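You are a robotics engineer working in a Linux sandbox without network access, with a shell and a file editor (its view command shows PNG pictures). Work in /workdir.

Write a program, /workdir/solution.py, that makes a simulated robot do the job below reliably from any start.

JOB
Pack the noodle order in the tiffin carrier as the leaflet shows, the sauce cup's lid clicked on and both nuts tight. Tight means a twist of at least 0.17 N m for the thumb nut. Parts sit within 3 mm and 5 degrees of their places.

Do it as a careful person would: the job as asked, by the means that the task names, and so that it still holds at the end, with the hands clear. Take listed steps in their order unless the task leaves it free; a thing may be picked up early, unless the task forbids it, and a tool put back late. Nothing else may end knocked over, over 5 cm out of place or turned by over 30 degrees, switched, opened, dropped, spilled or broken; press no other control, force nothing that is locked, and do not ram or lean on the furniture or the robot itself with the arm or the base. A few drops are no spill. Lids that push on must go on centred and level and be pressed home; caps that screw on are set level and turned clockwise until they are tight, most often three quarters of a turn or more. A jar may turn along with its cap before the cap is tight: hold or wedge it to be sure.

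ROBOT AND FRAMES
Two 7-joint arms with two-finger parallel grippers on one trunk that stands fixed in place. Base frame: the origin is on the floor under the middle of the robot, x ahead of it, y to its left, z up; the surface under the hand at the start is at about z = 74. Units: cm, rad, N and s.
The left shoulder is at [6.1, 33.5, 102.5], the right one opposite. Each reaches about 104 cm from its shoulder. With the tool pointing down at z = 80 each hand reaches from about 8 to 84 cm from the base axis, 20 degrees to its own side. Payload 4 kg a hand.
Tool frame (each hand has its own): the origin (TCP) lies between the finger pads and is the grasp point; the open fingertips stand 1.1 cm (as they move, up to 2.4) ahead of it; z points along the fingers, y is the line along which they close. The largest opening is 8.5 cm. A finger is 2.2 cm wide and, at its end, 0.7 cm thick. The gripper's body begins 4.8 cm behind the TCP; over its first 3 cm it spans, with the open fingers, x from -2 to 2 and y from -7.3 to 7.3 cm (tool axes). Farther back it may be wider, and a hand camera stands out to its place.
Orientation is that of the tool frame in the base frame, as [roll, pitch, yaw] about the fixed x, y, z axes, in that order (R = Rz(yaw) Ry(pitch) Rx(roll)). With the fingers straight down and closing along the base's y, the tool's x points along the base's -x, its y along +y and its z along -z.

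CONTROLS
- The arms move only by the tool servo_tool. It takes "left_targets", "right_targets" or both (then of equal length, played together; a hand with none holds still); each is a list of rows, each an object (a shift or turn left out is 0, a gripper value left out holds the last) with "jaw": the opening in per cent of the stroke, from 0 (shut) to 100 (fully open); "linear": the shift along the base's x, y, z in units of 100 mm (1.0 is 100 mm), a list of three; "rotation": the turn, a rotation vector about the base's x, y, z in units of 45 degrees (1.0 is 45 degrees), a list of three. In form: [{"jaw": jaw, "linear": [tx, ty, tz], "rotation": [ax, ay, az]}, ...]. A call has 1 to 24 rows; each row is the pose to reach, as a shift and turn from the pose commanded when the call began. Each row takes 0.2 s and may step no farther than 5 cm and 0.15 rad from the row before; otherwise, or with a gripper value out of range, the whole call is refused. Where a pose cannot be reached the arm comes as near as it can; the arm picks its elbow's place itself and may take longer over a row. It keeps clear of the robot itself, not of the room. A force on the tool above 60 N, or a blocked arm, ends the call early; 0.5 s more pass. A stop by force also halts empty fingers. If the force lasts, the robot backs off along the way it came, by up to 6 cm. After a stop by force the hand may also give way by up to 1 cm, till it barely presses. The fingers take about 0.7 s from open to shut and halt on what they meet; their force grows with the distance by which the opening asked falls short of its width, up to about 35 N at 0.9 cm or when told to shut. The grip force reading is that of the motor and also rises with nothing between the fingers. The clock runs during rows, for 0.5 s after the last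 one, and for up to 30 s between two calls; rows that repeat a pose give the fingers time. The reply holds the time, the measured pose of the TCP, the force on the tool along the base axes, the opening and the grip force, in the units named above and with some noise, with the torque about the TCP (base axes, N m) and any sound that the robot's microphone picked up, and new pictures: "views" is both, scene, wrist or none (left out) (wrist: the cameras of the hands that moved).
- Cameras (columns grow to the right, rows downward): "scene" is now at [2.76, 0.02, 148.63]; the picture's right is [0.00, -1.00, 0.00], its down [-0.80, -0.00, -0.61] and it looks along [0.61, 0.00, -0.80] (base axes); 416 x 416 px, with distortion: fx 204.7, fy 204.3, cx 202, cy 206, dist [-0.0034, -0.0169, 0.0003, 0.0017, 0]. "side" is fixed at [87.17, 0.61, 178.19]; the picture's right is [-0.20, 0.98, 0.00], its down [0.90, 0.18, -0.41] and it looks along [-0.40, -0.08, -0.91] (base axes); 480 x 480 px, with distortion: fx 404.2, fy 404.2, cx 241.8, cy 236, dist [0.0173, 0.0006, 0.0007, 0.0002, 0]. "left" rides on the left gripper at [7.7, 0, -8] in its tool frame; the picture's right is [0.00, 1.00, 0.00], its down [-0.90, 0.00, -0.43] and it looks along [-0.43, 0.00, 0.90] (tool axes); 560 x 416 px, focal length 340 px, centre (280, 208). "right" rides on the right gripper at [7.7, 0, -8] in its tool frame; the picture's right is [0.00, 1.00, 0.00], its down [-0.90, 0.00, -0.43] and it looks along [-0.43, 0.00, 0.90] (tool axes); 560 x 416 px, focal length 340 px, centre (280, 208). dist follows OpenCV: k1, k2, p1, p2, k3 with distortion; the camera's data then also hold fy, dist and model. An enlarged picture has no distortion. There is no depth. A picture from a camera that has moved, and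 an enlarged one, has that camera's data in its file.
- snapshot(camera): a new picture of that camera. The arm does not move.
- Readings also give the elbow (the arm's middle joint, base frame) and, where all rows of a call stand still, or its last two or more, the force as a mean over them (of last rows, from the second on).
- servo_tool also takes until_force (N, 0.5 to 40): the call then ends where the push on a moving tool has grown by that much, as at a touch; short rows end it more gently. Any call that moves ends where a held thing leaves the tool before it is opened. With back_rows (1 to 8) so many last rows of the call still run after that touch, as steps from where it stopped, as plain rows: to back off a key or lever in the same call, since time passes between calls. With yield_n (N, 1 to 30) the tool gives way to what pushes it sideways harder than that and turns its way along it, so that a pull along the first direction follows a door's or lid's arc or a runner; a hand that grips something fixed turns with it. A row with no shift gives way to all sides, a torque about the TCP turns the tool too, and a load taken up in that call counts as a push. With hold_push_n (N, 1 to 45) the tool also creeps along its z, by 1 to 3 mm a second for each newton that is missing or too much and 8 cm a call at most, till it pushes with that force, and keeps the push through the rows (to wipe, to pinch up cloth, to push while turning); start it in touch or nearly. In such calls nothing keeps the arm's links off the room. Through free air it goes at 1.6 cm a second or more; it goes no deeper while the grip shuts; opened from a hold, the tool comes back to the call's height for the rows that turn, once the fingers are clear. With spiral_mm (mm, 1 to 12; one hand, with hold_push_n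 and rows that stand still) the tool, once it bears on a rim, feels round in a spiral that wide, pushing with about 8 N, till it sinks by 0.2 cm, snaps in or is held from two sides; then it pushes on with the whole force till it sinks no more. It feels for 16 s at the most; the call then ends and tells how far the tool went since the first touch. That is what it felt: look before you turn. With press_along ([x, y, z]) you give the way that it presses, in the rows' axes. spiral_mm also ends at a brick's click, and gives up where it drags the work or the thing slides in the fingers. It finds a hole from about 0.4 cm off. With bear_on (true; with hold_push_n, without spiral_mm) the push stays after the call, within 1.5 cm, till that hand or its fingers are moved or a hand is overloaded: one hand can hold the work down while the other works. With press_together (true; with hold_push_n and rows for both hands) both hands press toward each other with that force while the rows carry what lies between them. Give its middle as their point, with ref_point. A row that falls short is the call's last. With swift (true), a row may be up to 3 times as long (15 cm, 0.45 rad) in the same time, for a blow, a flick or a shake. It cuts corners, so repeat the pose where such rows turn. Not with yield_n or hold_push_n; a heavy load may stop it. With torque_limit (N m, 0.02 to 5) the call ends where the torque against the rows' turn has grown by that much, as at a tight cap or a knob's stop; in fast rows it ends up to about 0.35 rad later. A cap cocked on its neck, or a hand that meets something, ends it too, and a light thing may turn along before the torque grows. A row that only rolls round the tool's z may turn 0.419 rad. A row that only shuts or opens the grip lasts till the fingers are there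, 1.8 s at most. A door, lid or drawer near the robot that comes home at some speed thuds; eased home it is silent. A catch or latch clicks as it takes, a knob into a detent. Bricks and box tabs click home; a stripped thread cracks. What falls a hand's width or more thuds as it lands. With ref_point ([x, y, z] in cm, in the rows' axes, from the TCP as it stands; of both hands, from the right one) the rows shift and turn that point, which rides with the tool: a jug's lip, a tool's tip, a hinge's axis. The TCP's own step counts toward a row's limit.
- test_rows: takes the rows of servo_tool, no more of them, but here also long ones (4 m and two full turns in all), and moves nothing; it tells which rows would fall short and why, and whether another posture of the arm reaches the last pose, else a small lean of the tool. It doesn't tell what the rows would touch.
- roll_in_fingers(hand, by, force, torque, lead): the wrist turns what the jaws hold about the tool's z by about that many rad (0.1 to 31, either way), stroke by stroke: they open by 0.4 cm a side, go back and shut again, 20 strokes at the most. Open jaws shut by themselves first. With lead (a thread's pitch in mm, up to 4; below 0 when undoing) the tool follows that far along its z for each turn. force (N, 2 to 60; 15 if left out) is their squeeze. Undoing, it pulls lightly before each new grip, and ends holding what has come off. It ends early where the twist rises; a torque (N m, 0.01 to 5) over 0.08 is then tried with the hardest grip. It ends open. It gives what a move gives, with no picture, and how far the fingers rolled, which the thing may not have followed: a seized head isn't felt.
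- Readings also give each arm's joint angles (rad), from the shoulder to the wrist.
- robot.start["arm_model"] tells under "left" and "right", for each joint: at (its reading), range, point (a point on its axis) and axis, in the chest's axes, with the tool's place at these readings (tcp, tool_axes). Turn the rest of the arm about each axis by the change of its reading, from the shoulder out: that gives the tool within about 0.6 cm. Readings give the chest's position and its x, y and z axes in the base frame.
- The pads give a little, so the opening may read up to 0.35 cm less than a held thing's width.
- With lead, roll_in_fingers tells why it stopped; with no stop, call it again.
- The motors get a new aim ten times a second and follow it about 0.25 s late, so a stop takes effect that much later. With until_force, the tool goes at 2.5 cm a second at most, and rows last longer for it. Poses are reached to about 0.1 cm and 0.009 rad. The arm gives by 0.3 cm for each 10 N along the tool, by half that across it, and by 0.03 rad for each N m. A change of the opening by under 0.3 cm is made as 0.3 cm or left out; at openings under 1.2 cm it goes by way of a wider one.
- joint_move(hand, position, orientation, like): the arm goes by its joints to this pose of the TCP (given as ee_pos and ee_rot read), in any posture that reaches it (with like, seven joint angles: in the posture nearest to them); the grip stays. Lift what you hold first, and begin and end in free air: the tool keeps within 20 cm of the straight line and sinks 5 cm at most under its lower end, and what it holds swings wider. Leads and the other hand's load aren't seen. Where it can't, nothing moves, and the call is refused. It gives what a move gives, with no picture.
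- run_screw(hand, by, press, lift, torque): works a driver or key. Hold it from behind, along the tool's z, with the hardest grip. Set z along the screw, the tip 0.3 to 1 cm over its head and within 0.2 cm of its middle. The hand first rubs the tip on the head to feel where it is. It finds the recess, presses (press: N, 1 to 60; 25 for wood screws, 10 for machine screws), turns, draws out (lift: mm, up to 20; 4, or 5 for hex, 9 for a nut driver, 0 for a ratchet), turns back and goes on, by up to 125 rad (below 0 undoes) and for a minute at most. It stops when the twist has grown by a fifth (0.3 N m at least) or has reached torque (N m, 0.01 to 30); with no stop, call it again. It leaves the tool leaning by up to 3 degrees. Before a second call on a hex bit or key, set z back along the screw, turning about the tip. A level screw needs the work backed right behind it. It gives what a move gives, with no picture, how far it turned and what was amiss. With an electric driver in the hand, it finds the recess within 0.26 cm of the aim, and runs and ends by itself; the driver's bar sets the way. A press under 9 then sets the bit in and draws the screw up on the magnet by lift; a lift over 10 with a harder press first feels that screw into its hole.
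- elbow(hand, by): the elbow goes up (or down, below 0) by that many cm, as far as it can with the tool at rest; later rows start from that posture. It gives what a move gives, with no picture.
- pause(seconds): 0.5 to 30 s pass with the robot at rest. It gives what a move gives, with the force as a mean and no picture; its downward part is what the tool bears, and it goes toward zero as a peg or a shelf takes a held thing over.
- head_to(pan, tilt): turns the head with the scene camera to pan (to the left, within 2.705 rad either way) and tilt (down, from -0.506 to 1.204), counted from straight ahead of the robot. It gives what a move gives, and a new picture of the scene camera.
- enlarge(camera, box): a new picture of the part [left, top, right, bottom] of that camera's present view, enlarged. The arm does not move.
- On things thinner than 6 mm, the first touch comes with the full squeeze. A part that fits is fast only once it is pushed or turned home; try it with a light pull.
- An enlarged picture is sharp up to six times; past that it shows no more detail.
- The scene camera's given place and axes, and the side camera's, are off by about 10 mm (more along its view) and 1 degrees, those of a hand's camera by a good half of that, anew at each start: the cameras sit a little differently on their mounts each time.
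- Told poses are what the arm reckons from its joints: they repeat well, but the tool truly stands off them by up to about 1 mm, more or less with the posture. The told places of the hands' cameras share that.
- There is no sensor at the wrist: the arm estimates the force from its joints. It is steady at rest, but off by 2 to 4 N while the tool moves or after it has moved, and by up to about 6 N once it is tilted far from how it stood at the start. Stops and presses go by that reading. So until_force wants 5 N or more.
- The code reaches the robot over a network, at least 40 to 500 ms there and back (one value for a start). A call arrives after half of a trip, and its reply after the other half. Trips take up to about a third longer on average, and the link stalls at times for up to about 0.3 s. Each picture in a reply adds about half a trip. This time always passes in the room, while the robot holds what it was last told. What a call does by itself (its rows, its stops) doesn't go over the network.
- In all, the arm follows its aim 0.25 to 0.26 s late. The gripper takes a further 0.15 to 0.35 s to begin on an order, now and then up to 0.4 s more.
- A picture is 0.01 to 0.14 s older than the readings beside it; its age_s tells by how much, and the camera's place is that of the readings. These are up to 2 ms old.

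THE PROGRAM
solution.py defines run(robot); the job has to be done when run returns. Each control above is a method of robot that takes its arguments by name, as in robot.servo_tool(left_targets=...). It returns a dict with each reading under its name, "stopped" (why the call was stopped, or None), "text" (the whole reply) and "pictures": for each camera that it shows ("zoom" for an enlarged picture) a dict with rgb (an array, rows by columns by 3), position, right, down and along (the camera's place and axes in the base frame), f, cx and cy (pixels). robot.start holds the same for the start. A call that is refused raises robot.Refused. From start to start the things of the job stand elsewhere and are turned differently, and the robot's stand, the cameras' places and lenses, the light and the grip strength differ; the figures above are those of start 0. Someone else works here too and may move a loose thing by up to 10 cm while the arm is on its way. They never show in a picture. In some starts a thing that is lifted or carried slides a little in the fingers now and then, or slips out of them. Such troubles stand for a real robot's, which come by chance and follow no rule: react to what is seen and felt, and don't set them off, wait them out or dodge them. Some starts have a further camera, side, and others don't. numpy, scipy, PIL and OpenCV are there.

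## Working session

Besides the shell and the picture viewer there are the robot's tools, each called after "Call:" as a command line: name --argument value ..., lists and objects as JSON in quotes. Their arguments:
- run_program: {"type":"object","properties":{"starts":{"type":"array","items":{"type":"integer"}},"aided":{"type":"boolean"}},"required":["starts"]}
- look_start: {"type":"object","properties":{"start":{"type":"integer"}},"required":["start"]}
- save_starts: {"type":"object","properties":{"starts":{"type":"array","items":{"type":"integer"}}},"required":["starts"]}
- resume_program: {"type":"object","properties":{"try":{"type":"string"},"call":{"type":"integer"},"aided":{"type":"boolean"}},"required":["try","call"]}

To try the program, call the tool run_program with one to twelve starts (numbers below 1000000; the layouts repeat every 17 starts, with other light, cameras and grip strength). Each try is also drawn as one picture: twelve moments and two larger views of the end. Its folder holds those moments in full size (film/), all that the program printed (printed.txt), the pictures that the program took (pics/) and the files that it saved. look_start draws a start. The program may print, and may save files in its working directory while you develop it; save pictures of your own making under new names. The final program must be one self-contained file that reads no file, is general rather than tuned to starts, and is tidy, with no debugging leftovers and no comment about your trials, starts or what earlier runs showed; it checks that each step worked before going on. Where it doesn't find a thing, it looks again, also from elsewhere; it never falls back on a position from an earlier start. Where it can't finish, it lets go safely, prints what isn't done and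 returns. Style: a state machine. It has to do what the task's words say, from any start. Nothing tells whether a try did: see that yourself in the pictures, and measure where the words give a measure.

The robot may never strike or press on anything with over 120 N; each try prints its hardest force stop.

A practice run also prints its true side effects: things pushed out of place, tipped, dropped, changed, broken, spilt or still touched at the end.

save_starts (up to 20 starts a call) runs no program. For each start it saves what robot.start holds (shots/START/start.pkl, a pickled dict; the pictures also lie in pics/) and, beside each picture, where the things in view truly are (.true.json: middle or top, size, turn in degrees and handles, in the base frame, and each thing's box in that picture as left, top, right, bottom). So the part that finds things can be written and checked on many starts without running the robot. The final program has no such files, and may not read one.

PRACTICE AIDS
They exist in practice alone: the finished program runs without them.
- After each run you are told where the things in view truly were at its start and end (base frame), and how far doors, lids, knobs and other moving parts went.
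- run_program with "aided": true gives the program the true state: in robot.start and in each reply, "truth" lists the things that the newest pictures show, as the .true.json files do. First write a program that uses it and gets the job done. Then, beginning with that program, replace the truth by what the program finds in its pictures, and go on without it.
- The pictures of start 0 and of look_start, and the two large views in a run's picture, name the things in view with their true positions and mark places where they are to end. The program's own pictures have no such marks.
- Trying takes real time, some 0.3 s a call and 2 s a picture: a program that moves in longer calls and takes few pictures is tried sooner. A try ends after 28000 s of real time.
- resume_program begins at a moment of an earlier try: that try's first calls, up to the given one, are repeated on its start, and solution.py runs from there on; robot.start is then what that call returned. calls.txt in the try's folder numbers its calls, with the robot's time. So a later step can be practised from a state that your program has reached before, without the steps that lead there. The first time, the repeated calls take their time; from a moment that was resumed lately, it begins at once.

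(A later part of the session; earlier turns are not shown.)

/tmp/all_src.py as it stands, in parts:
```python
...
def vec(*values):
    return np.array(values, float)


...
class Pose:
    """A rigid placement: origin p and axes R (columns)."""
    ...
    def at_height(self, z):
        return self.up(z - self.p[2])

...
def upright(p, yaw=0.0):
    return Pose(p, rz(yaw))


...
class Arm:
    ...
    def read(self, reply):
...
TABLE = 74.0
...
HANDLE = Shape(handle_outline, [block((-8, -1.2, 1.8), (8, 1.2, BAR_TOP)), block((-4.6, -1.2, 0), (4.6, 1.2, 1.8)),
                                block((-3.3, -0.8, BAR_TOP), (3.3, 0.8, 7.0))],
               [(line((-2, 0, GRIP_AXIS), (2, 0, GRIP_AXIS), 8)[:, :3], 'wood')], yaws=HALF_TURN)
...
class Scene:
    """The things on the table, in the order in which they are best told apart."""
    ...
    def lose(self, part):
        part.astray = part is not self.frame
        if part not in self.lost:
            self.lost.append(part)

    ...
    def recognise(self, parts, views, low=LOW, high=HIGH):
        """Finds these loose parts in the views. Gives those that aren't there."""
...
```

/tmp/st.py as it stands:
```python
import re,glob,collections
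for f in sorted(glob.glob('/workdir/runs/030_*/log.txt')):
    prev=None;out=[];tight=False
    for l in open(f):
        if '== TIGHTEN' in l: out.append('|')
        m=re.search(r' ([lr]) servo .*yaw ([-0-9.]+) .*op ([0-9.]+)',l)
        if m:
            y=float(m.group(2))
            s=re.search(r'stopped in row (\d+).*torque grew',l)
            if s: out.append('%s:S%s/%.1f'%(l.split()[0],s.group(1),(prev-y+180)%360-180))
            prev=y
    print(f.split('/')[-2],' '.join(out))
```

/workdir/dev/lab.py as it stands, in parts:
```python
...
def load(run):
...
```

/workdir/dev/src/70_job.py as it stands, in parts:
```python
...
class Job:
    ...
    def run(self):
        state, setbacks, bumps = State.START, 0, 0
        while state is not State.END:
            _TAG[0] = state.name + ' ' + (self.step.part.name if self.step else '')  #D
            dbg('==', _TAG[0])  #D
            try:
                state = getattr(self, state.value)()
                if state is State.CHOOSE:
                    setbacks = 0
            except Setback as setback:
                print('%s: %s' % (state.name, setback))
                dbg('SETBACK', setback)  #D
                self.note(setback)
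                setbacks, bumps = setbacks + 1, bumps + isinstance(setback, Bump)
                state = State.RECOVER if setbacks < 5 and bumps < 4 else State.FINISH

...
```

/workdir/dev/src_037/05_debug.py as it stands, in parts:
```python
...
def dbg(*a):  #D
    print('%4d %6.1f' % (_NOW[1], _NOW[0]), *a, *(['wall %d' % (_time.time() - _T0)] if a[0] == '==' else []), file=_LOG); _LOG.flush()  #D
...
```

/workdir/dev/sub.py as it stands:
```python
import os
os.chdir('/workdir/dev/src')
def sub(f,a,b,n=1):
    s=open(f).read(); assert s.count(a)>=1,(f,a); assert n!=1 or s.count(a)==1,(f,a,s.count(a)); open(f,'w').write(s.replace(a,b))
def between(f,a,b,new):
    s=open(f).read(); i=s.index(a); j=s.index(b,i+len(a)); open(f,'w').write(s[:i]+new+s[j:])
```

```bash
cd /workdir/dev; cat st.py | head -30; cat > as1.py <<'EOF'
# astray search offline: as1.py run call part
from lab import *
import time,lab
def states(run):
    out=[]
    with open(glob.glob('/workdir/runs/%s/states.pkl'%run)[0],'rb') as f:
        while True:
            try: out.append(pickle.load(f))
            except EOFError: return out
def scene_at(run,call):
    s=[s for s in states(run) if s['call']<=call][-1]; sc=Scene()
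    for p,(q,packed) in zip(sc.parts,s['parts']): p.pose=q and Pose(vec(*q[0]),np.array(q[1])); p.packed=packed
    sc.covered=np.array(s['covered']); return sc
for run,a,b,name,tn in [('037_start70',295,301,'cup','chilli sauce cup'),('038_start69',63,69,'handle','carrying handle'),('038_start5',101,107,'handle','carrying handle'),('038_start75',65,72,'handle','carrying handle'),('037_start80',283,290,'handle','carrying handle')]:
    V=[v for v in load(run) if a<=v.call<=b and v.tag.startswith('FIND')]
    sc=scene_at(run,a); part=getattr(sc,name); sc.lose(part)
    if name=='handle': part.shape=HANDLE
    print('==',run,len(V),'last',part.pose,[(t['centre'],t['yaw'],t['tilt']) for v in V[:1] for t in v.truth if t['name']==tn])
    L=[]; lab.dbg=lambda *a:L.append(a)
    place,span=part.pose.at_height(TABLE).p,vec(14,14,0)
    t0=time.time(); m=sc.recognise([part],V[:3],place-span,place+span); print('missing',[p.name for p in m],'%.0fs'%(time.time()-t0))
    for l in L[:4]: print(*l)
EOF
./py as1.py
```

```text
# st.py run [call]: list the dumped states, or print the harness header for one
import pickle,sys
f=open('/workdir/runs/%s/states.pkl'%sys.argv[1],'rb');S=[]
while True:
    try: S.append(pickle.load(f))
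    except EOFError: break
if len(sys.argv)<3:
    print([(s['call'],round(s['time']),sum(s['done'])) for s in S])
else:
    s=[s for s in S if s['call']==int(sys.argv[2])][-1]
    print('_STATE = %r'%s)
    print('''
def resumed(robot):
    J = Job(robot); P = lambda q: q and Pose(q[0], Rotation.from_matrix(np.array(q[1])).as_matrix())
    for part, (pose, packed) in zip(J.scene.parts, _STATE['parts']): part.pose, part.packed = P(pose), packed
    for step, done in zip(J.steps, _STATE['done']): step.done = done
    for arm, m in zip(J.arms, _STATE['mounts']): arm.mount, arm.calibrated, arm.pad_jobs = P(m), True, []
    J.scene.covered = np.array(_STATE['covered']); _NOW[1] = _STATE['call']
    return J
''')
== 037_start70 3 last <64.23 -16.49 74.00 yaw 0.0 tilt 0.0> [([63.7, -24.8, 76.0], 4.0, 19)]
missing [] 1s
   candidate sauce cup  <64.56 -24.73 75.06 yaw -0.0 tilt 6.5> 0.62 
   candidate sauce cup  <72.49 -14.43 94.02 yaw 0.3 tilt 8.9> 0.30 
   candidate sauce cup  <67.69 -9.07 81.08 yaw -0.0 tilt 3.2> 0.16 
   candidate sauce cup  <66.33 -7.23 78.54 yaw 0.0 tilt 1.5> 0.14 Traceback (most recent call last):
  File "/workdir/dev/as1.py", line 16, in <module>
    sc=scene_at(run,a); part=getattr(sc,name); sc.lose(part)
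  File "/workdir/dev/as1.py", line 11, in scene_at
    s=[s for s in states(run) if s['call']<=call][-1]; sc=Scene()
                  ~~~~~~^^^^^
  File "/workdir/dev/as1.py", line 6, in states
    with open(glob.glob('/workdir/runs/%s/states.pkl'%run)[0],'rb') as f:
              ~~~~~~~~~~~~~~~~~~~~~~~~~~~~~~~~~~~~~~~~~~~~^^^
IndexError: list index out of range
```

```bash
cd /workdir/dev; cat dh.py; ./py - <<'EOF'
import re
s=open('as1.py').read()
s=s.replace("sc=scene_at(run,a); part=getattr(sc,name); sc.lose(part)","""sc=scene_at(run,a) if run[:3]=='037' else Scene(); part=getattr(sc,name); sc.lose(part)
    if part.pose is None: part.pose=upright(vec(*[t['centre'] for v in V for t in v.truth if t['name']==tn][0])+(2,3,0))""")
open('as1.py','w').write(s)
EOF
./py as1.py
```

```text
class Drops(Job):
    """Practice only: lets parts fall on the way, to exercise the recovery."""
    def __init__(self, robot, todo, until):
        super().__init__(robot)
        self.all = {s.part.name: s for s in self.steps if s.way not in (State.PRESS, State.TIGHTEN)}
        self.todo, self.until, self.dice = list(todo), until, np.random.default_rng(int(abs(self.arms[0].pose.p[0] * 1000 + robot.start['pictures']['left']['rgb'].sum())))
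        self.home, self.n = {}, 0
    def place(self):
        return upright((58, 0, TABLE + 16), math.pi / 2)
    def choose(self):
        if not self.todo or _NOW[0] > self.until: return State.FINISH
        self.step = step = self.all[self.todo[0]]
        if step.rounds >= 8:
            dbg('GAVE UP', step.part.name); self.report('after'); self.todo = [n for n in self.todo if n != step.part.name]; self.scene.lost = []; step.part.pose = None; step.part.astray = False
            return State.CHOOSE
        step.rounds += 1
        if self.scene.lost or step.part.pose is None: return State.FIND
        if not all(arm.calibrated for arm in self.arms): return State.CALIBRATE
        return State.EXAMINE if step.part.astray else State.PLAN
    def sight(self):
        return State.TAKE
    def report(self, tag):
        r = self.arms[0].robot.snapshot(camera='scene'); _note('snapshot', r)
        n = _NAMES.get(self.step.part.name, self.step.part.name)
        dbg('REST', tag, n, [(t['centre'], t['yaw'], t['tilt']) for t in r.get('truth') or [] if t['name'] == n])
    def thread(self):
        plan = self.plan; arm = plan.arm
        home = self.home.setdefault(plan.part.name, plan.start.p)
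        dbg('GOT', plan.part.name, 'rounds', self.step.rounds)
        self.step.rounds, self.step.failures = 0, []
        if self.todo[1:2] != self.todo[:1]:
            self.todo.pop(0); plan.target = upright(plan.start.p, plan.start.yaw); return State.SET_DOWN
        self.todo.pop(0)
        share = self.dice.uniform(0.1, 0.6)
        spot = home + share * (vec(58, 0, 0) - home) * vec(1, 1, 0)
        spot[0] = min(max(spot[0], 48), 68)
        goal = upright(spot, plan.target.yaw).at_height(ENTRY) @ self.held.inv()
        self.go(arm, goal.moved(vec(-2, 3 * arm.sign, 0)))
        rows = [arm.row(arm.pose.moved(k * self.dice.uniform(0.1, 0.5) * vec(2, -3 * arm.sign, 0)), plan.hold.narrow) for k in (1, 1, 1)]
        arm.servo(rows + rows[-1:] * 3); arm.call('pause', seconds=1.5)
        self.report('drop')
        raise Setback('dropped for practice')
    set_in = set_on = thread
    def recover(self):
        self.plan.packs = False
        return super().recover()
== 037_start70 3 last <64.23 -16.49 74.00 yaw 0.0 tilt 0.0> [([63.7, -24.8, 76.0], 4.0, 19)]
missing [] 1s
   candidate sauce cup  <64.56 -24.73 75.06 yaw -0.0 tilt 6.5> 0.62 
   candidate sauce cup  <72.49 -14.43 94.02 yaw 0.3 tilt 8.9> 0.30 
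   candidate sauce cup  <67.69 -9.07 81.08 yaw -0.0 tilt 3.2> 0.16 
   candidate sauce cup  <66.33 -7.23 78.54 yaw 0.0 tilt 1.5> 0.14 
== 038_start69 3 last <64.80 29.10 78.90 yaw 0.0 tilt 0.0> [([62.8, 26.1, 78.9], -98.0, 22)]
missing [] 1s
   candidate handle  <62.79 24.94 75.55 yaw 80.6 tilt 20.8> 0.52 
   candidate handle fallen <63.26 26.84 80.14 yaw 105.9 tilt 8.4> 0.11 
   candidate handle fallen <59.78 26.89 74.06 yaw -115.8 tilt 7.6> 0.11 
   candidate handle fallen <56.69 17.84 78.62 yaw 71.4 tilt 5.2> 0.11 
== 038_start5 3 last <58.50 21.20 81.00 yaw 0.0 tilt 0.0> [([56.5, 18.2, 81.0], -85.0, 0)]
missing [] 1s
   candidate handle  <56.50 18.21 77.46 yaw 95.9 tilt 2.4> 0.62 
   candidate handle fallen <55.00 19.43 80.08 yaw 90.0 tilt 2.5> 0.13 
   candidate handle fallen <53.78 23.83 75.37 yaw 90.5 tilt 1.0> 0.09 
== 038_start75 3 last <65.20 19.80 81.00 yaw 0.0 tilt 0.0> [([63.2, 16.8, 81.0], 97.0, 0)]
missing [] 1s
   candidate handle  <63.22 16.76 77.61 yaw 96.4 tilt 0.4> 0.67 
   candidate handle fallen <58.89 14.56 73.99 yaw -88.7 tilt 9.5> 0.14 
   candidate handle fallen <67.21 17.99 76.91 yaw 107.9 tilt 1.2> 0.12 
   candidate handle fallen <78.82 7.95 74.02 yaw 90.3 tilt 5.7> 0.09 
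== 037_start80 3 last <83.08 26.40 74.00 yaw 0.0 tilt 0.0> [([86.3, 31.4, 75.1], 176.0, 96)]
missing [] 1s
   candidate handle fallen <86.19 33.92 74.17 yaw 177.5 tilt 1.7> 0.67 
   candidate handle  <83.19 35.41 73.81 yaw 0.6 tilt 2.3> 0.13 
   candidate handle  <82.52 30.11 73.95 yaw 13.5 tilt 7.2> 0.11 
   candidate handle  <72.91 39.32 78.12 yaw 125.9 tilt 6.7> 0.09 
```

```bash
cd /workdir/dev/src; cat > /tmp/e.py <<'EOF'
from sub import *
f='70_job.py'
sub(f,"""            except Setback as setback:
                print('%s: %s' % (state.name, setback))
                dbg('SETBACK', setback)  #D
""","""            except (Setback, ValueError) as setback:
                print('%s: %s' % (state.name, setback))
                dbg('SETBACK', setback, '' if isinstance(setback, Setback) else 'CRASH ' + __import__('traceback').format_exc())  #D
""")
sub(f,"""        except Setback as setback:
            print('The hands may""","""        except (Setback, ValueError) as setback:
            print('The hands may""")
EOF
../py /tmp/e.py; cd ../..; python3 dev/build.py; python3 dev/names.py; cp -r dev/src dev/src_039
```

```text
undefined set()
attrs? ['Enum', 'Refused', 'append', 'argmax', 'as_euler', 'as_matrix', 'as_rotvec', 'astype', 'default_rng', 'dump', 'equations', 'flat', 'format_exc', 'index', 'join', 'mean', 'normal', 'query', 'replace', 'reshape', 'solve', 'split', 'startswith', 'time', 'tolist', 'transpose', 'value', 'vertices']
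unused ['__matmul__', '__call__', '__repr__']
long []
```

Call:
run_program --starts '[86,87,88,89,90,91,92,93]' --aided true

```text
start 86: the program ran to its end; ended at 1480 s after 659 calls; force stops 0; side effects: none; picture: runs/039_start86/film.png
truly, at the start (base frame, cm): tiffin frame middle [61.9, -5.2, 83.6], turned -93.0 degrees; green tin middle [43.9, 29.0, 76.6], turned -113.0 degrees; yellow tin middle [60.0, -25.6, 76.6], turned -78.0 degrees; red tin middle [62.5, 15.4, 76.6], turned -64.0 degrees; meatball skewer middle [37.1, 12.1, 75.3], turned -79.0 degrees; noodle nest middle [51.1, -5.8, 75.9], turned -116.0 degrees; chilli sauce cup middle [52.0, -41.4, 75.4], turned -110.0 degrees; tiffin lid middle [44.4, -24.6, 75.2], turned 158.0 degrees; carrying handle middle [65.4, 33.6, 77.5], turned 31.0 degrees; cup lid middle [75.4, -33.5, 74.5], turned 173.0 degrees; thumb nut middle [76.4, -41.6, 74.7], turned 109.0 degrees; thumb nut middle [67.8, -37.7, 74.7], turned -28.0 degrees; serving board middle [45.8, 0.5, 74.4], turned -94.0 degrees
truly, at the end (base frame, cm): tiffin frame middle [61.9, -5.2, 83.6], turned -95.0 degrees; green tin middle [61.8, -5.2, 77.4], turned -94.0 degrees; yellow tin middle [61.9, -5.2, 82.2], turned 85.0 degrees; red tin middle [61.8, -5.3, 87.0], turned 85.0 degrees; meatball skewer middle [61.9, -5.2, 76.8], turned -95.0 degrees; noodle nest middle [61.9, -5.2, 81.7], turned -135.0 degrees; chilli sauce cup middle [61.9, -5.1, 86.5], turned -80.0 degrees; tiffin lid middle [61.8, -5.2, 90.2], turned 152.0 degrees; carrying handle middle [61.9, -5.3, 93.4], turned 85.0 degrees; cup lid middle [61.9, -5.1, 87.7], turned -144.0 degrees; thumb nut middle [62.4, 1.5, 92.7], turned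 117.0 degrees; thumb nut middle [61.3, -12.0, 92.7], turned -136.0 degrees; handle board middle [28.7, -69.3, 81.3], turned -90.0 degrees; table number middle [23.7, -69.3, 79.3], turned -90.0 degrees; tomato sauce bottle middle [13.0, -61.3, 81.0], turned -90.0 degrees; slotted stand middle [26.5, -69.3, 76.0], turned -90.0 degrees
THREAD: a part slipped out of the left hand
THREAD: a part slipped out of the right hand
SET_IN: a part slipped out of the right hand
The order is packed and both nuts are tight.

start 87: the program ran to its end; ended at 1497 s after 667 calls; force stops 0; side effects: none; picture: runs/039_start87/film.png
truly, at the start (base frame, cm): tiffin frame middle [73.5, -10.9, 83.6], turned -19.0 degrees; green tin middle [55.1, 16.7, 76.6], turned 7.0 degrees; yellow tin middle [73.9, -28.9, 76.6], turned -91.0 degrees; red tin middle [71.9, 7.6, 76.6], turned -81.0 degrees; meatball skewer middle [48.3, -23.2, 75.3], turned 89.0 degrees; noodle nest middle [55.1, -13.2, 76.2], turned -31.0 degrees; chilli sauce cup middle [60.1, -48.8, 75.4], turned 62.0 degrees; tiffin lid middle [58.5, -27.5, 75.2], turned -9.0 degrees; carrying handle middle [64.8, 35.6, 77.5], turned 45.0 degrees; cup lid middle [72.1, -42.4, 74.5], turned -81.0 degrees; thumb nut middle [83.0, -50.1, 74.7], turned 47.0 degrees; thumb nut middle [56.9, -37.6, 74.7], turned 84.0 degrees; serving board middle [55.0, -2.9, 74.4], turned -106.0 degrees
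truly, at the end (base frame, cm): tiffin frame middle [65.3, -7.2, 83.6], turned -77.0 degrees; green tin middle [65.3, -7.1, 77.4], turned -77.0 degrees; yellow tin middle [65.3, -7.1, 82.2], turned -77.0 degrees; red tin middle [65.3, -7.2, 87.0], turned -77.0 degrees; meatball skewer middle [65.2, -7.1, 76.8], turned 103.0 degrees; noodle nest middle [65.3, -7.0, 81.7], turned -120.0 degrees; chilli sauce cup middle [65.5, -7.2, 86.5], turned 42.0 degrees; tiffin lid middle [65.4, -7.2, 90.2], turned -27.0 degrees; carrying handle middle [65.4, -7.1, 93.4], turned -77.0 degrees; cup lid middle [65.5, -7.2, 87.8], turned -98.0 degrees; thumb nut middle [66.8, -13.8, 92.6], turned 106.0 degrees; thumb nut middle [63.7, -0.5, 92.8], turned 40.0 degrees; tomato sauce bottle middle [23.0, -66.3, 81.0], turned -90.0 degrees; handle board middle [38.7, -74.3, 81.3], turned -90.0 degrees; table number middle [33.7, -74.3, 79.3], turned -90.0 degrees; slotted stand middle [36.5, -74.3, 76.0], turned -90.0 degrees
The order is packed and both nuts are tight.

start 88: the program ran to its end; ended at 1317 s after 663 calls; force stops 0; side effects: none; picture: runs/039_start88/film.png
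truly, at the start (base frame, cm): tiffin frame middle [63.3, -3.6, 83.6], turned -118.0 degrees; green tin middle [44.8, 26.5, 76.6], turned 5.0 degrees; yellow tin middle [66.8, -25.3, 76.6], turned -96.0 degrees; red tin middle [64.9, 16.8, 76.6], turned -106.0 degrees; meatball skewer middle [47.4, 9.2, 76.1], turned 13.0 degrees; noodle nest middle [37.5, -2.9, 75.9], turned -135.0 degrees; chilli sauce cup middle [45.5, -36.8, 75.4], turned 172.0 degrees; tiffin lid middle [51.9, -22.5, 75.2], turned -24.0 degrees; carrying handle middle [59.0, 35.9, 77.5], turned 77.0 degrees; cup lid middle [53.6, -40.7, 74.5], turned 22.0 degrees; thumb nut middle [39.5, -35.7, 74.7], turned 24.0 degrees; thumb nut middle [64.2, -41.7, 74.7], turned -133.0 degrees; serving board middle [43.5, 0.5, 74.4], turned -91.0 degrees; leaflet middle [85.4, 6.8, 87.3], turned -88.0 degrees
truly, at the end (base frame, cm): tiffin frame middle [58.2, -3.2, 83.6], turned -106.0 degrees; green tin middle [58.2, -3.1, 77.4], turned 74.0 degrees; yellow tin middle [58.2, -3.2, 82.2], turned -106.0 degrees; red tin middle [58.2, -3.3, 87.0], turned -106.0 degrees; meatball skewer middle [58.2, -3.0, 76.8], turned 75.0 degrees; noodle nest middle [58.4, -3.1, 81.7], turned -120.0 degrees; chilli sauce cup middle [58.2, -3.3, 86.5], turned -173.0 degrees; tiffin lid middle [58.3, -3.2, 90.2], turned -10.0 degrees; carrying handle middle [58.2, -3.1, 93.4], turned 74.0 degrees; cup lid middle [58.2, -3.3, 87.7], turned 36.0 degrees; thumb nut middle [60.0, 3.4, 92.7], turned 9.0 degrees; thumb nut middle [56.3, -9.7, 92.7], turned 145.0 degrees; handle board middle [28.7, -69.3, 81.3], turned -90.0 degrees; table number middle [23.7, -69.3, 79.3], turned -90.0 degrees; tomato sauce bottle middle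 [13.0, -61.3, 81.0], turned -90.0 degrees; slotted stand middle [26.5, -69.3, 76.0], turned -90.0 degrees
TAKE: the second nut is not where it was
The order is packed and both nuts are tight.

start 89: the program ran to its end; ended at 1548 s after 678 calls; force stops 0; side effects: none; picture: runs/039_start89/film.png
truly, at the start (base frame, cm): tiffin frame middle [63.4, -0.4, 83.6], turned 91.0 degrees; green tin middle [47.3, 26.3, 76.6], turned -72.0 degrees; yellow tin middle [63.4, -21.3, 76.6], turned -93.0 degrees; red tin middle [64.9, 18.9, 76.6], turned -98.0 degrees; meatball skewer middle [47.4, 6.9, 75.8], turned 28.0 degrees; noodle nest middle [45.8, -8.0, 76.2], turned -110.0 degrees; chilli sauce cup middle [42.6, -37.0, 75.4], turned -125.0 degrees; tiffin lid middle [45.0, -24.7, 75.2], turned -148.0 degrees; carrying handle middle [66.6, 36.5, 77.5], turned -4.0 degrees; cup lid middle [73.1, -41.8, 74.5], turned -176.0 degrees; thumb nut middle [58.3, -37.2, 74.7], turned -157.0 degrees; thumb nut middle [69.4, -35.4, 74.7], turned -136.0 degrees; serving board middle [41.9, -2.0, 74.4], turned -86.0 degrees; leaflet middle [83.0, -6.2, 87.3], turned -89.0 degrees
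truly, at the end (base frame, cm): tiffin frame middle [57.7, -0.7, 83.6], turned 91.0 degrees; green tin middle [57.7, -0.7, 77.4], turned -90.0 degrees; yellow tin middle [57.7, -0.6, 82.2], turned 91.0 degrees; red tin middle [57.7, -0.7, 87.0], turned -89.0 degrees; meatball skewer middle [57.8, -0.7, 76.8], turned -90.0 degrees; noodle nest middle [57.7, -0.5, 81.7], turned -64.0 degrees; chilli sauce cup middle [57.7, -0.6, 86.5], turned -95.0 degrees; tiffin lid middle [57.7, -0.7, 90.2], turned -147.0 degrees; carrying handle middle [57.7, -0.7, 93.4], turned -89.0 degrees; cup lid middle [57.7, -0.6, 87.8], turned 169.0 degrees; thumb nut middle [57.8, -7.5, 92.7], turned 99.0 degrees; thumb nut middle [57.6, 6.1, 92.7], turned -128.0 degrees; handle board middle [28.7, -69.3, 81.3], turned -90.0 degrees; table number middle [23.7, -69.3, 79.3], turned -90.0 degrees; tomato sauce bottle middle [13.0, -61.3, 81.0], turned -90.0 degrees; slotted stand middle [26.5, -69.3, 76.0], turned -90.0 degrees
TAKE: the yellow tin is not where it was
The order is packed and both nuts are tight.

start 90: the program ran to its end; ended at 1428 s after 710 calls; force stops 0; side effects: none; picture: runs/039_start90/film.png
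truly, at the start (base frame, cm): tiffin frame middle [66.2, -4.5, 83.6], turned -167.0 degrees; green tin middle [53.0, 21.5, 76.6], turned 91.0 degrees; yellow tin middle [69.6, -26.0, 76.6], turned -80.0 degrees; red tin middle [70.5, 19.0, 76.6], turned -66.0 degrees; meatball skewer middle [46.5, 3.3, 76.1], turned -171.0 degrees; noodle nest middle [50.3, -11.1, 76.2], turned -91.0 degrees; chilli sauce cup middle [49.3, -38.1, 75.4], turned 16.0 degrees; tiffin lid middle [54.2, -24.6, 75.2], turned -80.0 degrees; carrying handle middle [56.8, 39.8, 77.5], turned 135.0 degrees; cup lid middle [90.3, -31.9, 74.5], turned 71.0 degrees; thumb nut middle [56.1, -40.6, 74.7], turned 112.0 degrees; thumb nut middle [67.5, -37.9, 74.7], turned 164.0 degrees; serving board middle [49.8, -1.1, 74.4], turned -97.0 degrees
truly, at the end (base frame, cm): tiffin frame middle [62.7, -6.5, 83.6], turned -95.0 degrees; green tin middle [62.7, -6.6, 77.4], turned -95.0 degrees; yellow tin middle [62.7, -6.5, 82.2], turned -95.0 degrees; red tin middle [62.8, -6.5, 87.0], turned -95.0 degrees; meatball skewer middle [62.6, -6.5, 76.8], turned -96.0 degrees; noodle nest middle [62.6, -6.5, 81.7], turned -36.0 degrees; chilli sauce cup middle [62.8, -6.4, 86.5], turned 41.0 degrees; tiffin lid middle [62.8, -6.6, 90.2], turned -84.0 degrees; carrying handle middle [62.6, -6.6, 93.4], turned 85.0 degrees; cup lid middle [62.8, -6.4, 87.8], turned 112.0 degrees; thumb nut middle [62.1, -13.3, 92.7], turned 16.0 degrees; thumb nut middle [63.2, 0.2, 92.7], turned 155.0 degrees; handle board middle [33.7, -69.3, 81.3], turned -90.0 degrees; tomato sauce bottle middle [18.0, -61.3, 81.0], turned -90.0 degrees; table number middle [28.7, -69.3, 79.3], turned -90.0 degrees; slotted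 stand middle [31.5, -69.3, 76.0], turned -90.0 degrees
THREAD: the handle is stuck above its seat
SIGHT: the frame is not where it was
The order is packed and both nuts are tight.

start 91: the program ran to its end; ended at 1567 s after 708 calls; force stops 0; side effects: none; picture: runs/039_start91/film.png
truly, at the start (base frame, cm): tiffin frame middle [59.1, -2.6, 83.6], turned -119.0 degrees; green tin middle [46.3, 25.5, 76.6], turned -96.0 degrees; yellow tin middle [63.0, -23.8, 76.6], turned -90.0 degrees; red tin middle [61.7, 17.3, 76.6], turned -88.0 degrees; meatball skewer middle [38.2, 3.1, 75.8], turned 125.0 degrees; noodle nest middle [44.0, -11.3, 76.2], turned 171.0 degrees; chilli sauce cup middle [47.0, -40.0, 75.4], turned 97.0 degrees; tiffin lid middle [47.2, -22.7, 75.2], turned 19.0 degrees; carrying handle middle [66.2, 31.0, 77.5], turned -21.0 degrees; cup lid middle [55.7, -37.0, 74.5], turned -155.0 degrees; thumb nut middle [78.8, -37.8, 74.7], turned 171.0 degrees; thumb nut middle [65.0, -37.8, 74.7], turned 68.0 degrees; serving board middle [43.7, -2.7, 74.4], turned -88.0 degrees; leaflet middle [82.7, -5.1, 87.3], turned -96.0 degrees
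truly, at the end (base frame, cm): tiffin frame middle [59.0, -2.6, 83.6], turned -121.0 degrees; green tin middle [58.9, -2.7, 77.4], turned -121.0 degrees; yellow tin middle [59.0, -2.6, 82.2], turned -122.0 degrees; red tin middle [59.0, -2.5, 87.0], turned 58.0 degrees; meatball skewer middle [58.8, -2.7, 76.8], turned -121.0 degrees; noodle nest middle [57.3, -2.1, 81.7], turned 173.0 degrees; chilli sauce cup middle [57.6, -1.9, 86.5], turned 99.0 degrees; tiffin lid middle [59.0, -2.5, 90.2], turned 18.0 degrees; carrying handle middle [59.0, -2.7, 93.4], turned 59.0 degrees; cup lid middle [57.7, -1.9, 87.8], turned -157.0 degrees; thumb nut middle [55.4, -8.5, 92.7], turned -43.0 degrees; thumb nut middle [62.5, 3.2, 92.7], turned 16.0 degrees; handle board middle [28.7, -69.3, 81.3], turned -90.0 degrees; table number middle [23.7, -69.3, 79.3], turned -90.0 degrees; tomato sauce bottle middle [13.0, -61.3, 81.0], turned -90.0 degrees; slotted stand middle [26.5, -69.3, 76.0], turned -90.0 degrees
SET_IN: the sauce cup does not lie in the hand as it should
SET_ON: a part slipped out of the right hand
The order is packed and both nuts are tight.

start 92: the program ran to its end; ended at 1505 s after 702 calls; force stops 0; side effects: none; picture: runs/039_start92/film.png
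truly, at the start (base frame, cm): tiffin frame middle [61.1, -2.6, 83.6], turned 5.0 degrees; green tin middle [43.9, 24.1, 76.6], turned 66.0 degrees; yellow tin middle [62.8, -23.9, 76.6], turned -121.0 degrees; red tin middle [62.9, 16.3, 76.6], turned -71.0 degrees; meatball skewer middle [40.3, -0.2, 76.1], turned 24.0 degrees; noodle nest middle [42.0, -9.9, 76.2], turned -99.0 degrees; chilli sauce cup middle [48.6, -35.0, 75.4], turned 95.0 degrees; tiffin lid middle [46.0, -21.7, 75.2], turned -90.0 degrees; carrying handle middle [68.3, 32.9, 77.5], turned 147.0 degrees; cup lid middle [60.2, -40.9, 74.5], turned 169.0 degrees; thumb nut middle [69.9, -40.2, 74.7], turned 10.0 degrees; thumb nut middle [78.7, -41.1, 74.7], turned 92.0 degrees; serving board middle [42.9, -3.8, 74.4], turned -99.0 degrees; handle board middle [28.7, -69.3, 81.3], turned -90.0 degrees; slotted stand middle [26.5, -69.3, 76.0], turned -90.0 degrees
truly, at the end (base frame, cm): tiffin frame middle [58.3, -1.6, 83.6], turned 88.0 degrees; green tin middle [58.3, -1.7, 77.4], turned 89.0 degrees; yellow tin middle [58.3, -1.5, 82.2], turned 88.0 degrees; red tin middle [58.3, -1.6, 87.0], turned 89.0 degrees; meatball skewer middle [58.3, -1.7, 76.8], turned 89.0 degrees; noodle nest middle [58.3, -1.5, 81.7], turned -131.0 degrees; chilli sauce cup middle [58.3, -1.6, 86.5], turned 124.0 degrees; tiffin lid middle [58.3, -1.5, 90.2], turned -91.0 degrees; carrying handle middle [58.3, -1.7, 93.4], turned -92.0 degrees; cup lid middle [58.4, -1.6, 87.8], turned 137.0 degrees; thumb nut middle [58.5, 5.2, 92.7], turned 5.0 degrees; thumb nut middle [58.1, -8.4, 92.7], turned 17.0 degrees; handle board middle [28.7, -69.3, 81.3], turned -90.0 degrees; table number middle [23.7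, -69.3, 79.3], turned -90.0 degrees; tomato sauce bottle middle [13.0, -61.3, 81.0], turned -90.0 degrees; slotted stand middle [26.5, -69.3, 76.0], turned -90.0 degrees
THREAD: a part slipped out of the right hand
The order is packed and both nuts are tight.

start 93: the program ran to its end; ended at 1438 s after 652 calls; force stops 0; side effects: none; picture: runs/039_start93/film.png
truly, at the start (base frame, cm): tiffin frame middle [63.2, 4.1, 83.6], turned 177.0 degrees; green tin middle [46.0, 16.9, 76.6], turned -91.0 degrees; yellow tin middle [65.4, -24.5, 76.6], turned 94.0 degrees; red tin middle [68.4, 27.0, 76.6], turned -55.0 degrees; meatball skewer middle [37.3, -4.8, 75.3], turned 79.0 degrees; noodle nest middle [55.9, -8.7, 75.4], turned 173.0 degrees; chilli sauce cup middle [39.7, -41.5, 75.4], turned -47.0 degrees; tiffin lid middle [44.4, -22.5, 75.2], turned -146.0 degrees; carrying handle middle [49.4, 35.4, 77.5], turned 100.0 degrees; cup lid middle [64.4, -40.4, 74.5], turned -125.0 degrees; thumb nut middle [54.9, -19.4, 74.7], turned 171.0 degrees; thumb nut middle [50.0, -34.2, 74.7], turned -144.0 degrees; serving board middle [44.0, -3.0, 74.4], turned -90.0 degrees
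truly, at the end (base frame, cm): tiffin frame middle [57.0, 4.4, 83.6], turned 106.0 degrees; green tin middle [57.0, 4.4, 77.4], turned 106.0 degrees; yellow tin middle [56.9, 4.4, 82.2], turned 107.0 degrees; red tin middle [57.0, 4.3, 87.0], turned -74.0 degrees; meatball skewer middle [57.0, 4.5, 76.8], turned 107.0 degrees; noodle nest middle [56.9, 4.4, 81.7], turned -120.0 degrees; chilli sauce cup middle [57.0, 4.4, 86.5], turned -61.0 degrees; tiffin lid middle [57.0, 4.3, 90.2], turned -159.0 degrees; carrying handle middle [57.1, 4.3, 93.5], turned 106.0 degrees; cup lid middle [57.0, 4.4, 87.8], turned -140.0 degrees; thumb nut middle [58.9, -2.2, 92.8], turned 7.0 degrees; thumb nut middle [55.1, 10.9, 92.8], turned 58.0 degrees; handle board middle [28.7, -69.3, 81.3], turned -90.0 degrees; table number middle [23.7, -69.3, 79.3], turned -90.0 degrees; tomato sauce bottle middle [13.0, -61.3, 81.0], turned -90.0 degrees; slotted stand middle [26.5, -69.3, 76.0], turned -90.0 degrees
THREAD: the handle is stuck above its seat
The order is packed and both nuts are tight.
```

```bash
cd /workdir; grep -n "== \|SETBACK\|ERROR\|TRUTH tiffin frame\|TRUTH noodle\|TRUTH chilli\|FINAL" runs/039_start91/log.txt | grep -v CHOOSE | sed -n '30,200p' | cut -c1-175
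```

```text
235: 134  253.9    TRUTH tiffin frame [59.1, -2.6, 83.6] -119.0 0 [74.0, 93.3]
237: 134  253.9 == PLAN noodle nest wall 301
239: 134  253.9 == SIGHT noodle nest wall 301
242: 136  257.8    TRUTH tiffin frame [59.1, -2.6, 83.6] -119.0 0 [74.0, 93.3]
245: 137  257.8 == TAKE noodle nest wall 306
248: 139  261.4    TRUTH noodle nest [44.0, -11.3, 76.2] 171.0 0 [74.8, 77.7]
254: 144  270.2 == SET_IN noodle nest wall 318
257: 146  273.2    TRUTH noodle nest [59.1, -2.5, 96.0] 175.0 0 [94.5, 97.4]
265: 151  281.2 == CHECK noodle nest wall 332
268: 153  283.3    TRUTH noodle nest [59.2, -2.5, 81.7] 176.0 0 [80.3, 83.2]
269: 153  283.3    ERROR noodle nest <-0.02 0.01 -0.00 yaw -0.0 tilt 0.0> base <59.18 -2.40 79.67 yaw 60.9 tilt 0.1>
272: 153  283.3 == PLAN red tin wall 335
274: 153  283.3 == SIGHT red tin wall 335
278: 156  290.9    TRUTH tiffin frame [59.1, -2.6, 83.6] -119.0 0 [74.0, 93.3]
280: 158  290.9 == TAKE red tin wall 344
289: 165  306.1 == THREAD red tin wall 357
315: 180  327.8 == CHECK red tin wall 394
319: 182  330.1    ERROR red tin <-0.02 0.03 -0.02 yaw -0.5 tilt 0.1> base <59.15 -2.48 74.00 yaw 61.1 tilt 0.0>
320: 182  330.1    TRUTH tiffin frame [59.1, -2.6, 83.6] -119.0 0 [74.0, 93.3]
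322: 182  330.1 == PLAN sauce cup wall 397
324: 182  330.1 == SIGHT sauce cup wall 398
329: 185  337.5    TRUTH tiffin frame [59.1, -2.6, 83.6] -119.0 0 [74.0, 93.3]
333: 186  337.5 == TAKE sauce cup wall 406
336: 188  342.6    TRUTH chilli sauce cup [47.0, -40.0, 75.4] 97.0 0 [74.0, 76.8]
342: 193  351.7 == SET_IN sauce cup wall 419
346: 195  355.8    TRUTH chilli sauce cup [59.1, -2.3, 95.9] 100.0 6 [94.2, 97.6]
347: 195  355.8 SETBACK the sauce cup does not lie in the hand as it should 
348: 195  355.8 == RECOVER sauce cup wall 426
351: 197  358.8 == SET_DOWN sauce cup wall 428
359: 202  369.3 == PLAN sauce cup wall 440
361: 202  369.3 == SIGHT sauce cup wall 441
364: 204  373.5    TRUTH tiffin frame [59.1, -2.6, 83.6] -119.0 0 [74.0, 93.3]
367: 205  373.5 == TAKE sauce cup wall 446
370: 207  378.4    TRUTH chilli sauce cup [47.1, -40.1, 75.4] 100.0 0 [74.0, 76.8]
376: 212  387.3 == SET_IN sauce cup wall 459
379: 214  391.3    TRUTH chilli sauce cup [59.2, -2.4, 96.0] 101.0 1 [94.6, 97.4]
387: 219  399.1 == CHECK sauce cup wall 473
390: 221  400.9    TRUTH chilli sauce cup [59.2, -2.3, 86.5] 102.0 0 [85.1, 87.9]
391: 221  400.9    ERROR sauce cup <-0.11 -0.06 0.01 yaw -0.0 tilt 0.0> base <59.11 -2.35 84.41 yaw 60.9 tilt 0.1>
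394: 221  400.9 == PLAN cup lid wall 476
396: 221  400.9 == SIGHT cup lid wall 476
399: 223  403.6    TRUTH tiffin frame [59.1, -2.6, 83.6] -119.0 0 [74.0, 93.3]
401: 224  403.6    TRUTH chilli sauce cup [59.2, -2.3, 86.5] 102.0 0 [85.1, 87.9]
402: 224  403.6 == TAKE cup lid wall 480
411: 231  416.6 == SET_IN cup lid wall 491
423: 239  429.2 == CHECK cup lid wall 509
427: 241  430.8    ERROR cup lid <-0.07 0.00 0.03 yaw 0.0 tilt 0.0> base <59.18 -2.23 85.14 yaw -149.1 tilt 0.0>
428: 241  430.8    TRUTH chilli sauce cup [59.2, -2.3, 86.5] 102.0 0 [85.1, 87.9]
430: 241  430.8 == PRESS cup lid wall 512
435: 245  437.8 == CHECK cup lid wall 521
439: 247  439.3    ERROR cup lid <-0.06 -0.12 0.05 yaw -0.0 tilt 0.0> base <59.13 -2.34 84.41 yaw 60.5 tilt 0.1>
442: 247  439.3 == PLAN tiffin lid wall 523
444: 247  439.3 == SIGHT tiffin lid wall 523
447: 249  441.3    TRUTH tiffin frame [59.1, -2.6, 83.6] -119.0 0 [74.0, 93.3]
450: 250  441.3 == TAKE tiffin lid wall 527
458: 256  452.2 == SET_IN tiffin lid wall 536
470: 264  464.2 == CHECK tiffin lid wall 552
474: 266  466.0    ERROR tiffin lid <-0.04 0.03 0.04 yaw 0.0 tilt 0.0> base <59.08 -2.33 84.41 yaw 60.9 tilt 0.1>
477: 266  466.0 == PLAN handle wall 555
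479: 266  466.0 == SIGHT handle wall 555
483: 269  473.5    TRUTH tiffin frame [59.1, -2.6, 83.6] -119.0 0 [74.0, 93.3]
485: 271  473.5 == TAKE handle wall 564
493: 277  486.0 == THREAD handle wall 574
516: 289  501.2 == CHECK handle wall 597
520: 291  502.9    ERROR handle <0.07 0.04 -0.08 yaw 0.3 tilt 0.2> base <59.13 -2.62 74.00 yaw 61.2 tilt 0.0>
521: 291  502.9    TRUTH tiffin frame [59.1, -2.6, 83.6] -119.0 0 [74.0, 93.3]
523: 291  502.9 == PLAN first nut wall 599
525: 291  502.9 == TAKE first nut wall 600
535: 298  517.5 == SET_DOWN first nut wall 612
543: 303  530.0 == PLAN first nut wall 627
545: 303  530.0 == SIGHT first nut wall 628
550: 306  539.3    TRUTH tiffin frame [59.1, -2.6, 83.6] -119.0 0 [74.0, 93.3]
552: 307  539.3 == TAKE first nut wall 639
560: 313  550.0 == SET_ON first nut wall 649
571: 320  559.8 == CHECK first nut wall 665
575: 322  560.9    ERROR first nut <0.10 -0.01 -0.11 yaw 0.0 tilt 0.1> base <59.12 -2.63 74.00 yaw 61.1 tilt 0.0>
576: 322  560.9    TRUTH tiffin frame [59.1, -2.6, 83.6] -119.0 0 [74.0, 93.3]
578: 322  560.9 == PLAN second nut wall 667
580: 322  560.9 == TAKE second nut wall 667
589: 329  576.1 == SET_DOWN second nut wall 681
596: 333  584.5 == PLAN second nut wall 689
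598: 333  584.5 == SIGHT second nut wall 689
602: 335  589.4    TRUTH tiffin frame [59.1, -2.6, 83.6] -119.0 0 [74.0, 93.3]
604: 336  589.4 == TAKE second nut wall 696
612: 342  601.8 == SET_ON second nut wall 706
614: 343  604.3 SETBACK a part slipped out of the right hand 
615: 343  604.3 == RECOVER second nut wall 708
621: 347  611.4 == FIND second nut wall 713
630: 351  618.2 == EXAMINE second nut wall 720
637: 358  632.4 == PLAN second nut wall 732
639: 358  632.4 == SIGHT second nut wall 733
645: 362  643.5    TRUTH tiffin frame [59.1, -2.6, 83.6] -119.0 0 [74.0, 93.3]
647: 363  643.5 == TAKE second nut wall 742
656: 370  658.9 == SET_ON second nut wall 754
669: 378  673.6 == CHECK second nut wall 775
674: 380  675.2    ERROR second nut <0.03 0.04 -0.10 yaw -0.0 tilt 0.3> base <59.09 -2.44 74.00 yaw 61.9 tilt 0.0>
675: 380  675.2    TRUTH tiffin frame [59.1, -2.6, 83.6] -119.0 0 [74.0, 93.3]
677: 380  675.2 == TIGHTEN first nut wall 777
681: 383  683.9    TRUTH tiffin frame [59.1, -2.6, 83.6] -119.0 0 [74.0, 93.3]
839: 494  981.9    TRUTH tiffin frame [59.2, -2.5, 83.6] -119.0 0 [74.0, 93.3]
841: 494  981.9 == TIGHTEN second nut wall 1255
848: 499  998.3    TRUTH tiffin frame [59.2, -2.5, 83.6] -119.0 0 [74.0, 93.3]
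1028: 625 1339.5    TRUTH tiffin frame [59.1, -2.6, 83.6] -120.0 0 [74.0, 93.3]
1030: 625 1339.5 == TIGHTEN first nut wall 1821
1036: 629 1349.1    TRUTH tiffin frame [59.1, -2.6, 83.6] -120.0 0 [74.0, 93.3]
1103: 675 1476.1    TRUTH tiffin frame [59.0, -2.6, 83.6] -121.0 0 [74.0, 93.3]
1105: 675 1476.1 == TIGHTEN second nut wall 2053
1111: 679 1486.2    TRUTH tiffin frame [59.0, -2.6, 83.6] -121.0 0 [74.0, 93.3]
1147: 705 1561.9    TRUTH tiffin frame [59.0, -2.6, 83.6] -121.0 0 [74.0, 93.3]
1149: 705 1561.9 == FINISH  wall 2233
1152: 708 1566.8 FINAL skewer -0.2 -0.1 z75.5 | nest -1.7 0.5 z80.3 | cup -1.4 0.7 z85.1 | lid -1.3 0.7 z87.3 | lid 0.0 0.1 z89.0 | handle 0.0 -0.1 z89.9 | yaw 0 | nuts [92.0,
```

```bash
cd /workdir/dev; cat > /tmp/t.py <<'EOF'
from lab import *
V=load('039_start91'); last=None
for v in V:
    if v.call<240: continue
    T={t['name']:t for t in v.truth or []}
    s=[(n.split()[-1],T[n]['centre'],T[n]['yaw'],T[n]['tilt']) for n in ('noodle nest','chilli sauce cup','meatball skewer','tiffin frame') if n in T]
    if s!=last: print(v.call,v.tag,s)
    last=s
EOF
./py /tmp/t.py | cut -c1-230 | head -70
```

```text
241 CHECK cup lid [('nest', [59.2, -2.5, 81.7], 176.0, 0), ('cup', [59.2, -2.3, 86.5], 102.0, 0), ('skewer', [59.0, -2.7, 76.8], -118.0, 0), ('frame', [59.1, -2.6, 83.6], -119.0, 0)]
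380 CHECK second nut [('nest', [59.2, -2.5, 81.7], 176.0, 0), ('cup', [59.2, -2.4, 86.5], 101.0, 0), ('skewer', [59.0, -2.7, 76.8], -118.0, 0), ('frame', [59.1, -2.6, 83.6], -119.0, 0)]
397 TIGHTEN first nut [('nest', [59.2, -2.5, 81.7], 176.0, 0), ('cup', [59.2, -2.4, 86.5], 102.0, 0), ('skewer', [59.0, -2.7, 76.8], -118.0, 0), ('frame', [59.1, -2.6, 83.6], -119.0, 0)]
402 TIGHTEN first nut [('nest', [59.2, -2.5, 81.7], 176.0, 0), ('cup', [59.2, -2.3, 86.5], 102.0, 0), ('skewer', [59.0, -2.7, 76.8], -118.0, 0), ('frame', [59.1, -2.6, 83.6], -119.0, 0)]
482 TIGHTEN first nut [('nest', [59.2, -2.5, 81.7], 176.0, 0), ('cup', [59.2, -2.3, 86.5], 101.0, 0), ('skewer', [59.0, -2.7, 76.8], -118.0, 0), ('frame', [59.2, -2.5, 83.6], -119.0, 0)]
499 TIGHTEN second nut [('nest', [59.2, -2.5, 81.7], 176.0, 0), ('cup', [59.2, -2.3, 86.5], 102.0, 0), ('skewer', [59.0, -2.6, 76.8], -118.0, 0), ('frame', [59.2, -2.5, 83.6], -119.0, 0)]
513 TIGHTEN second nut [('nest', [59.2, -2.5, 81.7], 176.0, 0), ('cup', [59.2, -2.3, 86.5], 102.0, 0), ('skewer', [59.0, -2.7, 76.8], -118.0, 0), ('frame', [59.2, -2.5, 83.6], -119.0, 0)]
518 TIGHTEN second nut [('nest', [59.2, -2.5, 81.7], 175.0, 0), ('cup', [59.2, -2.3, 86.5], 101.0, 0), ('skewer', [59.0, -2.7, 76.8], -119.0, 0), ('frame', [59.1, -2.6, 83.6], -119.0, 0)]
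578 TIGHTEN second nut [('nest', [59.2, -2.5, 81.7], 175.0, 0), ('cup', [59.2, -2.4, 86.5], 101.0, 0), ('skewer', [59.0, -2.7, 76.8], -119.0, 0), ('frame', [59.1, -2.6, 83.6], -120.0, 0)]
603 TIGHTEN second nut [('nest', [59.2, -2.6, 81.7], 175.0, 0), ('cup', [59.2, -2.4, 86.5], 100.0, 0), ('skewer', [59.0, -2.7, 76.8], -119.0, 0), ('frame', [59.1, -2.6, 83.6], -120.0, 0)]
613 TIGHTEN second nut [('nest', [59.2, -2.6, 81.7], 175.0, 0), ('cup', [59.2, -2.4, 86.5], 100.0, 0), ('skewer', [59.0, -2.7, 76.8], -120.0, 0), ('frame', [59.1, -2.6, 83.6], -120.0, 0)]
648 TIGHTEN first nut [('nest', [59.2, -2.6, 81.7], 175.0, 0), ('cup', [59.2, -2.4, 86.5], 100.0, 0), ('skewer', [59.0, -2.7, 76.8], -119.0, 0), ('frame', [59.1, -2.6, 83.6], -120.0, 0)]
658 TIGHTEN first nut [('nest', [59.2, -2.6, 81.7], 175.0, 0), ('cup', [59.2, -2.4, 86.5], 101.0, 0), ('skewer', [59.0, -2.7, 76.8], -119.0, 0), ('frame', [59.1, -2.6, 83.6], -120.0, 0)]
663 TIGHTEN first nut [('nest', [59.2, -2.5, 81.7], 175.0, 0), ('cup', [59.2, -2.4, 86.5], 101.0, 0), ('skewer', [59.0, -2.7, 76.8], -119.0, 0), ('frame', [59.1, -2.6, 83.6], -120.0, 0)]
668 TIGHTEN first nut [('nest', [59.1, -2.5, 81.7], 175.0, 0), ('cup', [59.2, -2.4, 86.5], 101.0, 0), ('skewer', [59.0, -2.7, 76.8], -119.0, 0), ('frame', [59.1, -2.6, 83.6], -120.0, 0)]
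679 TIGHTEN second nut [('nest', [58.8, -2.5, 81.7], 174.0, 0), ('cup', [58.9, -2.3, 86.5], 99.0, 0), ('skewer', [58.9, -2.7, 76.8], -120.0, 0), ('frame', [59.0, -2.6, 83.6], -121.0, 0)]
693 TIGHTEN second nut [('nest', [58.2, -2.4, 81.7], 173.0, 0), ('cup', [58.5, -2.1, 86.5], 99.0, 0), ('skewer', [58.8, -2.7, 76.8], -121.0, 0), ('frame', [59.0, -2.6, 83.6], -121.0, 0)]
698 TIGHTEN second nut [('nest', [57.4, -2.2, 81.7], 173.0, 0), ('cup', [57.8, -1.9, 86.5], 99.0, 0), ('skewer', [58.8, -2.7, 76.8], -121.0, 0), ('frame', [59.0, -2.6, 83.6], -121.0, 0)]
```

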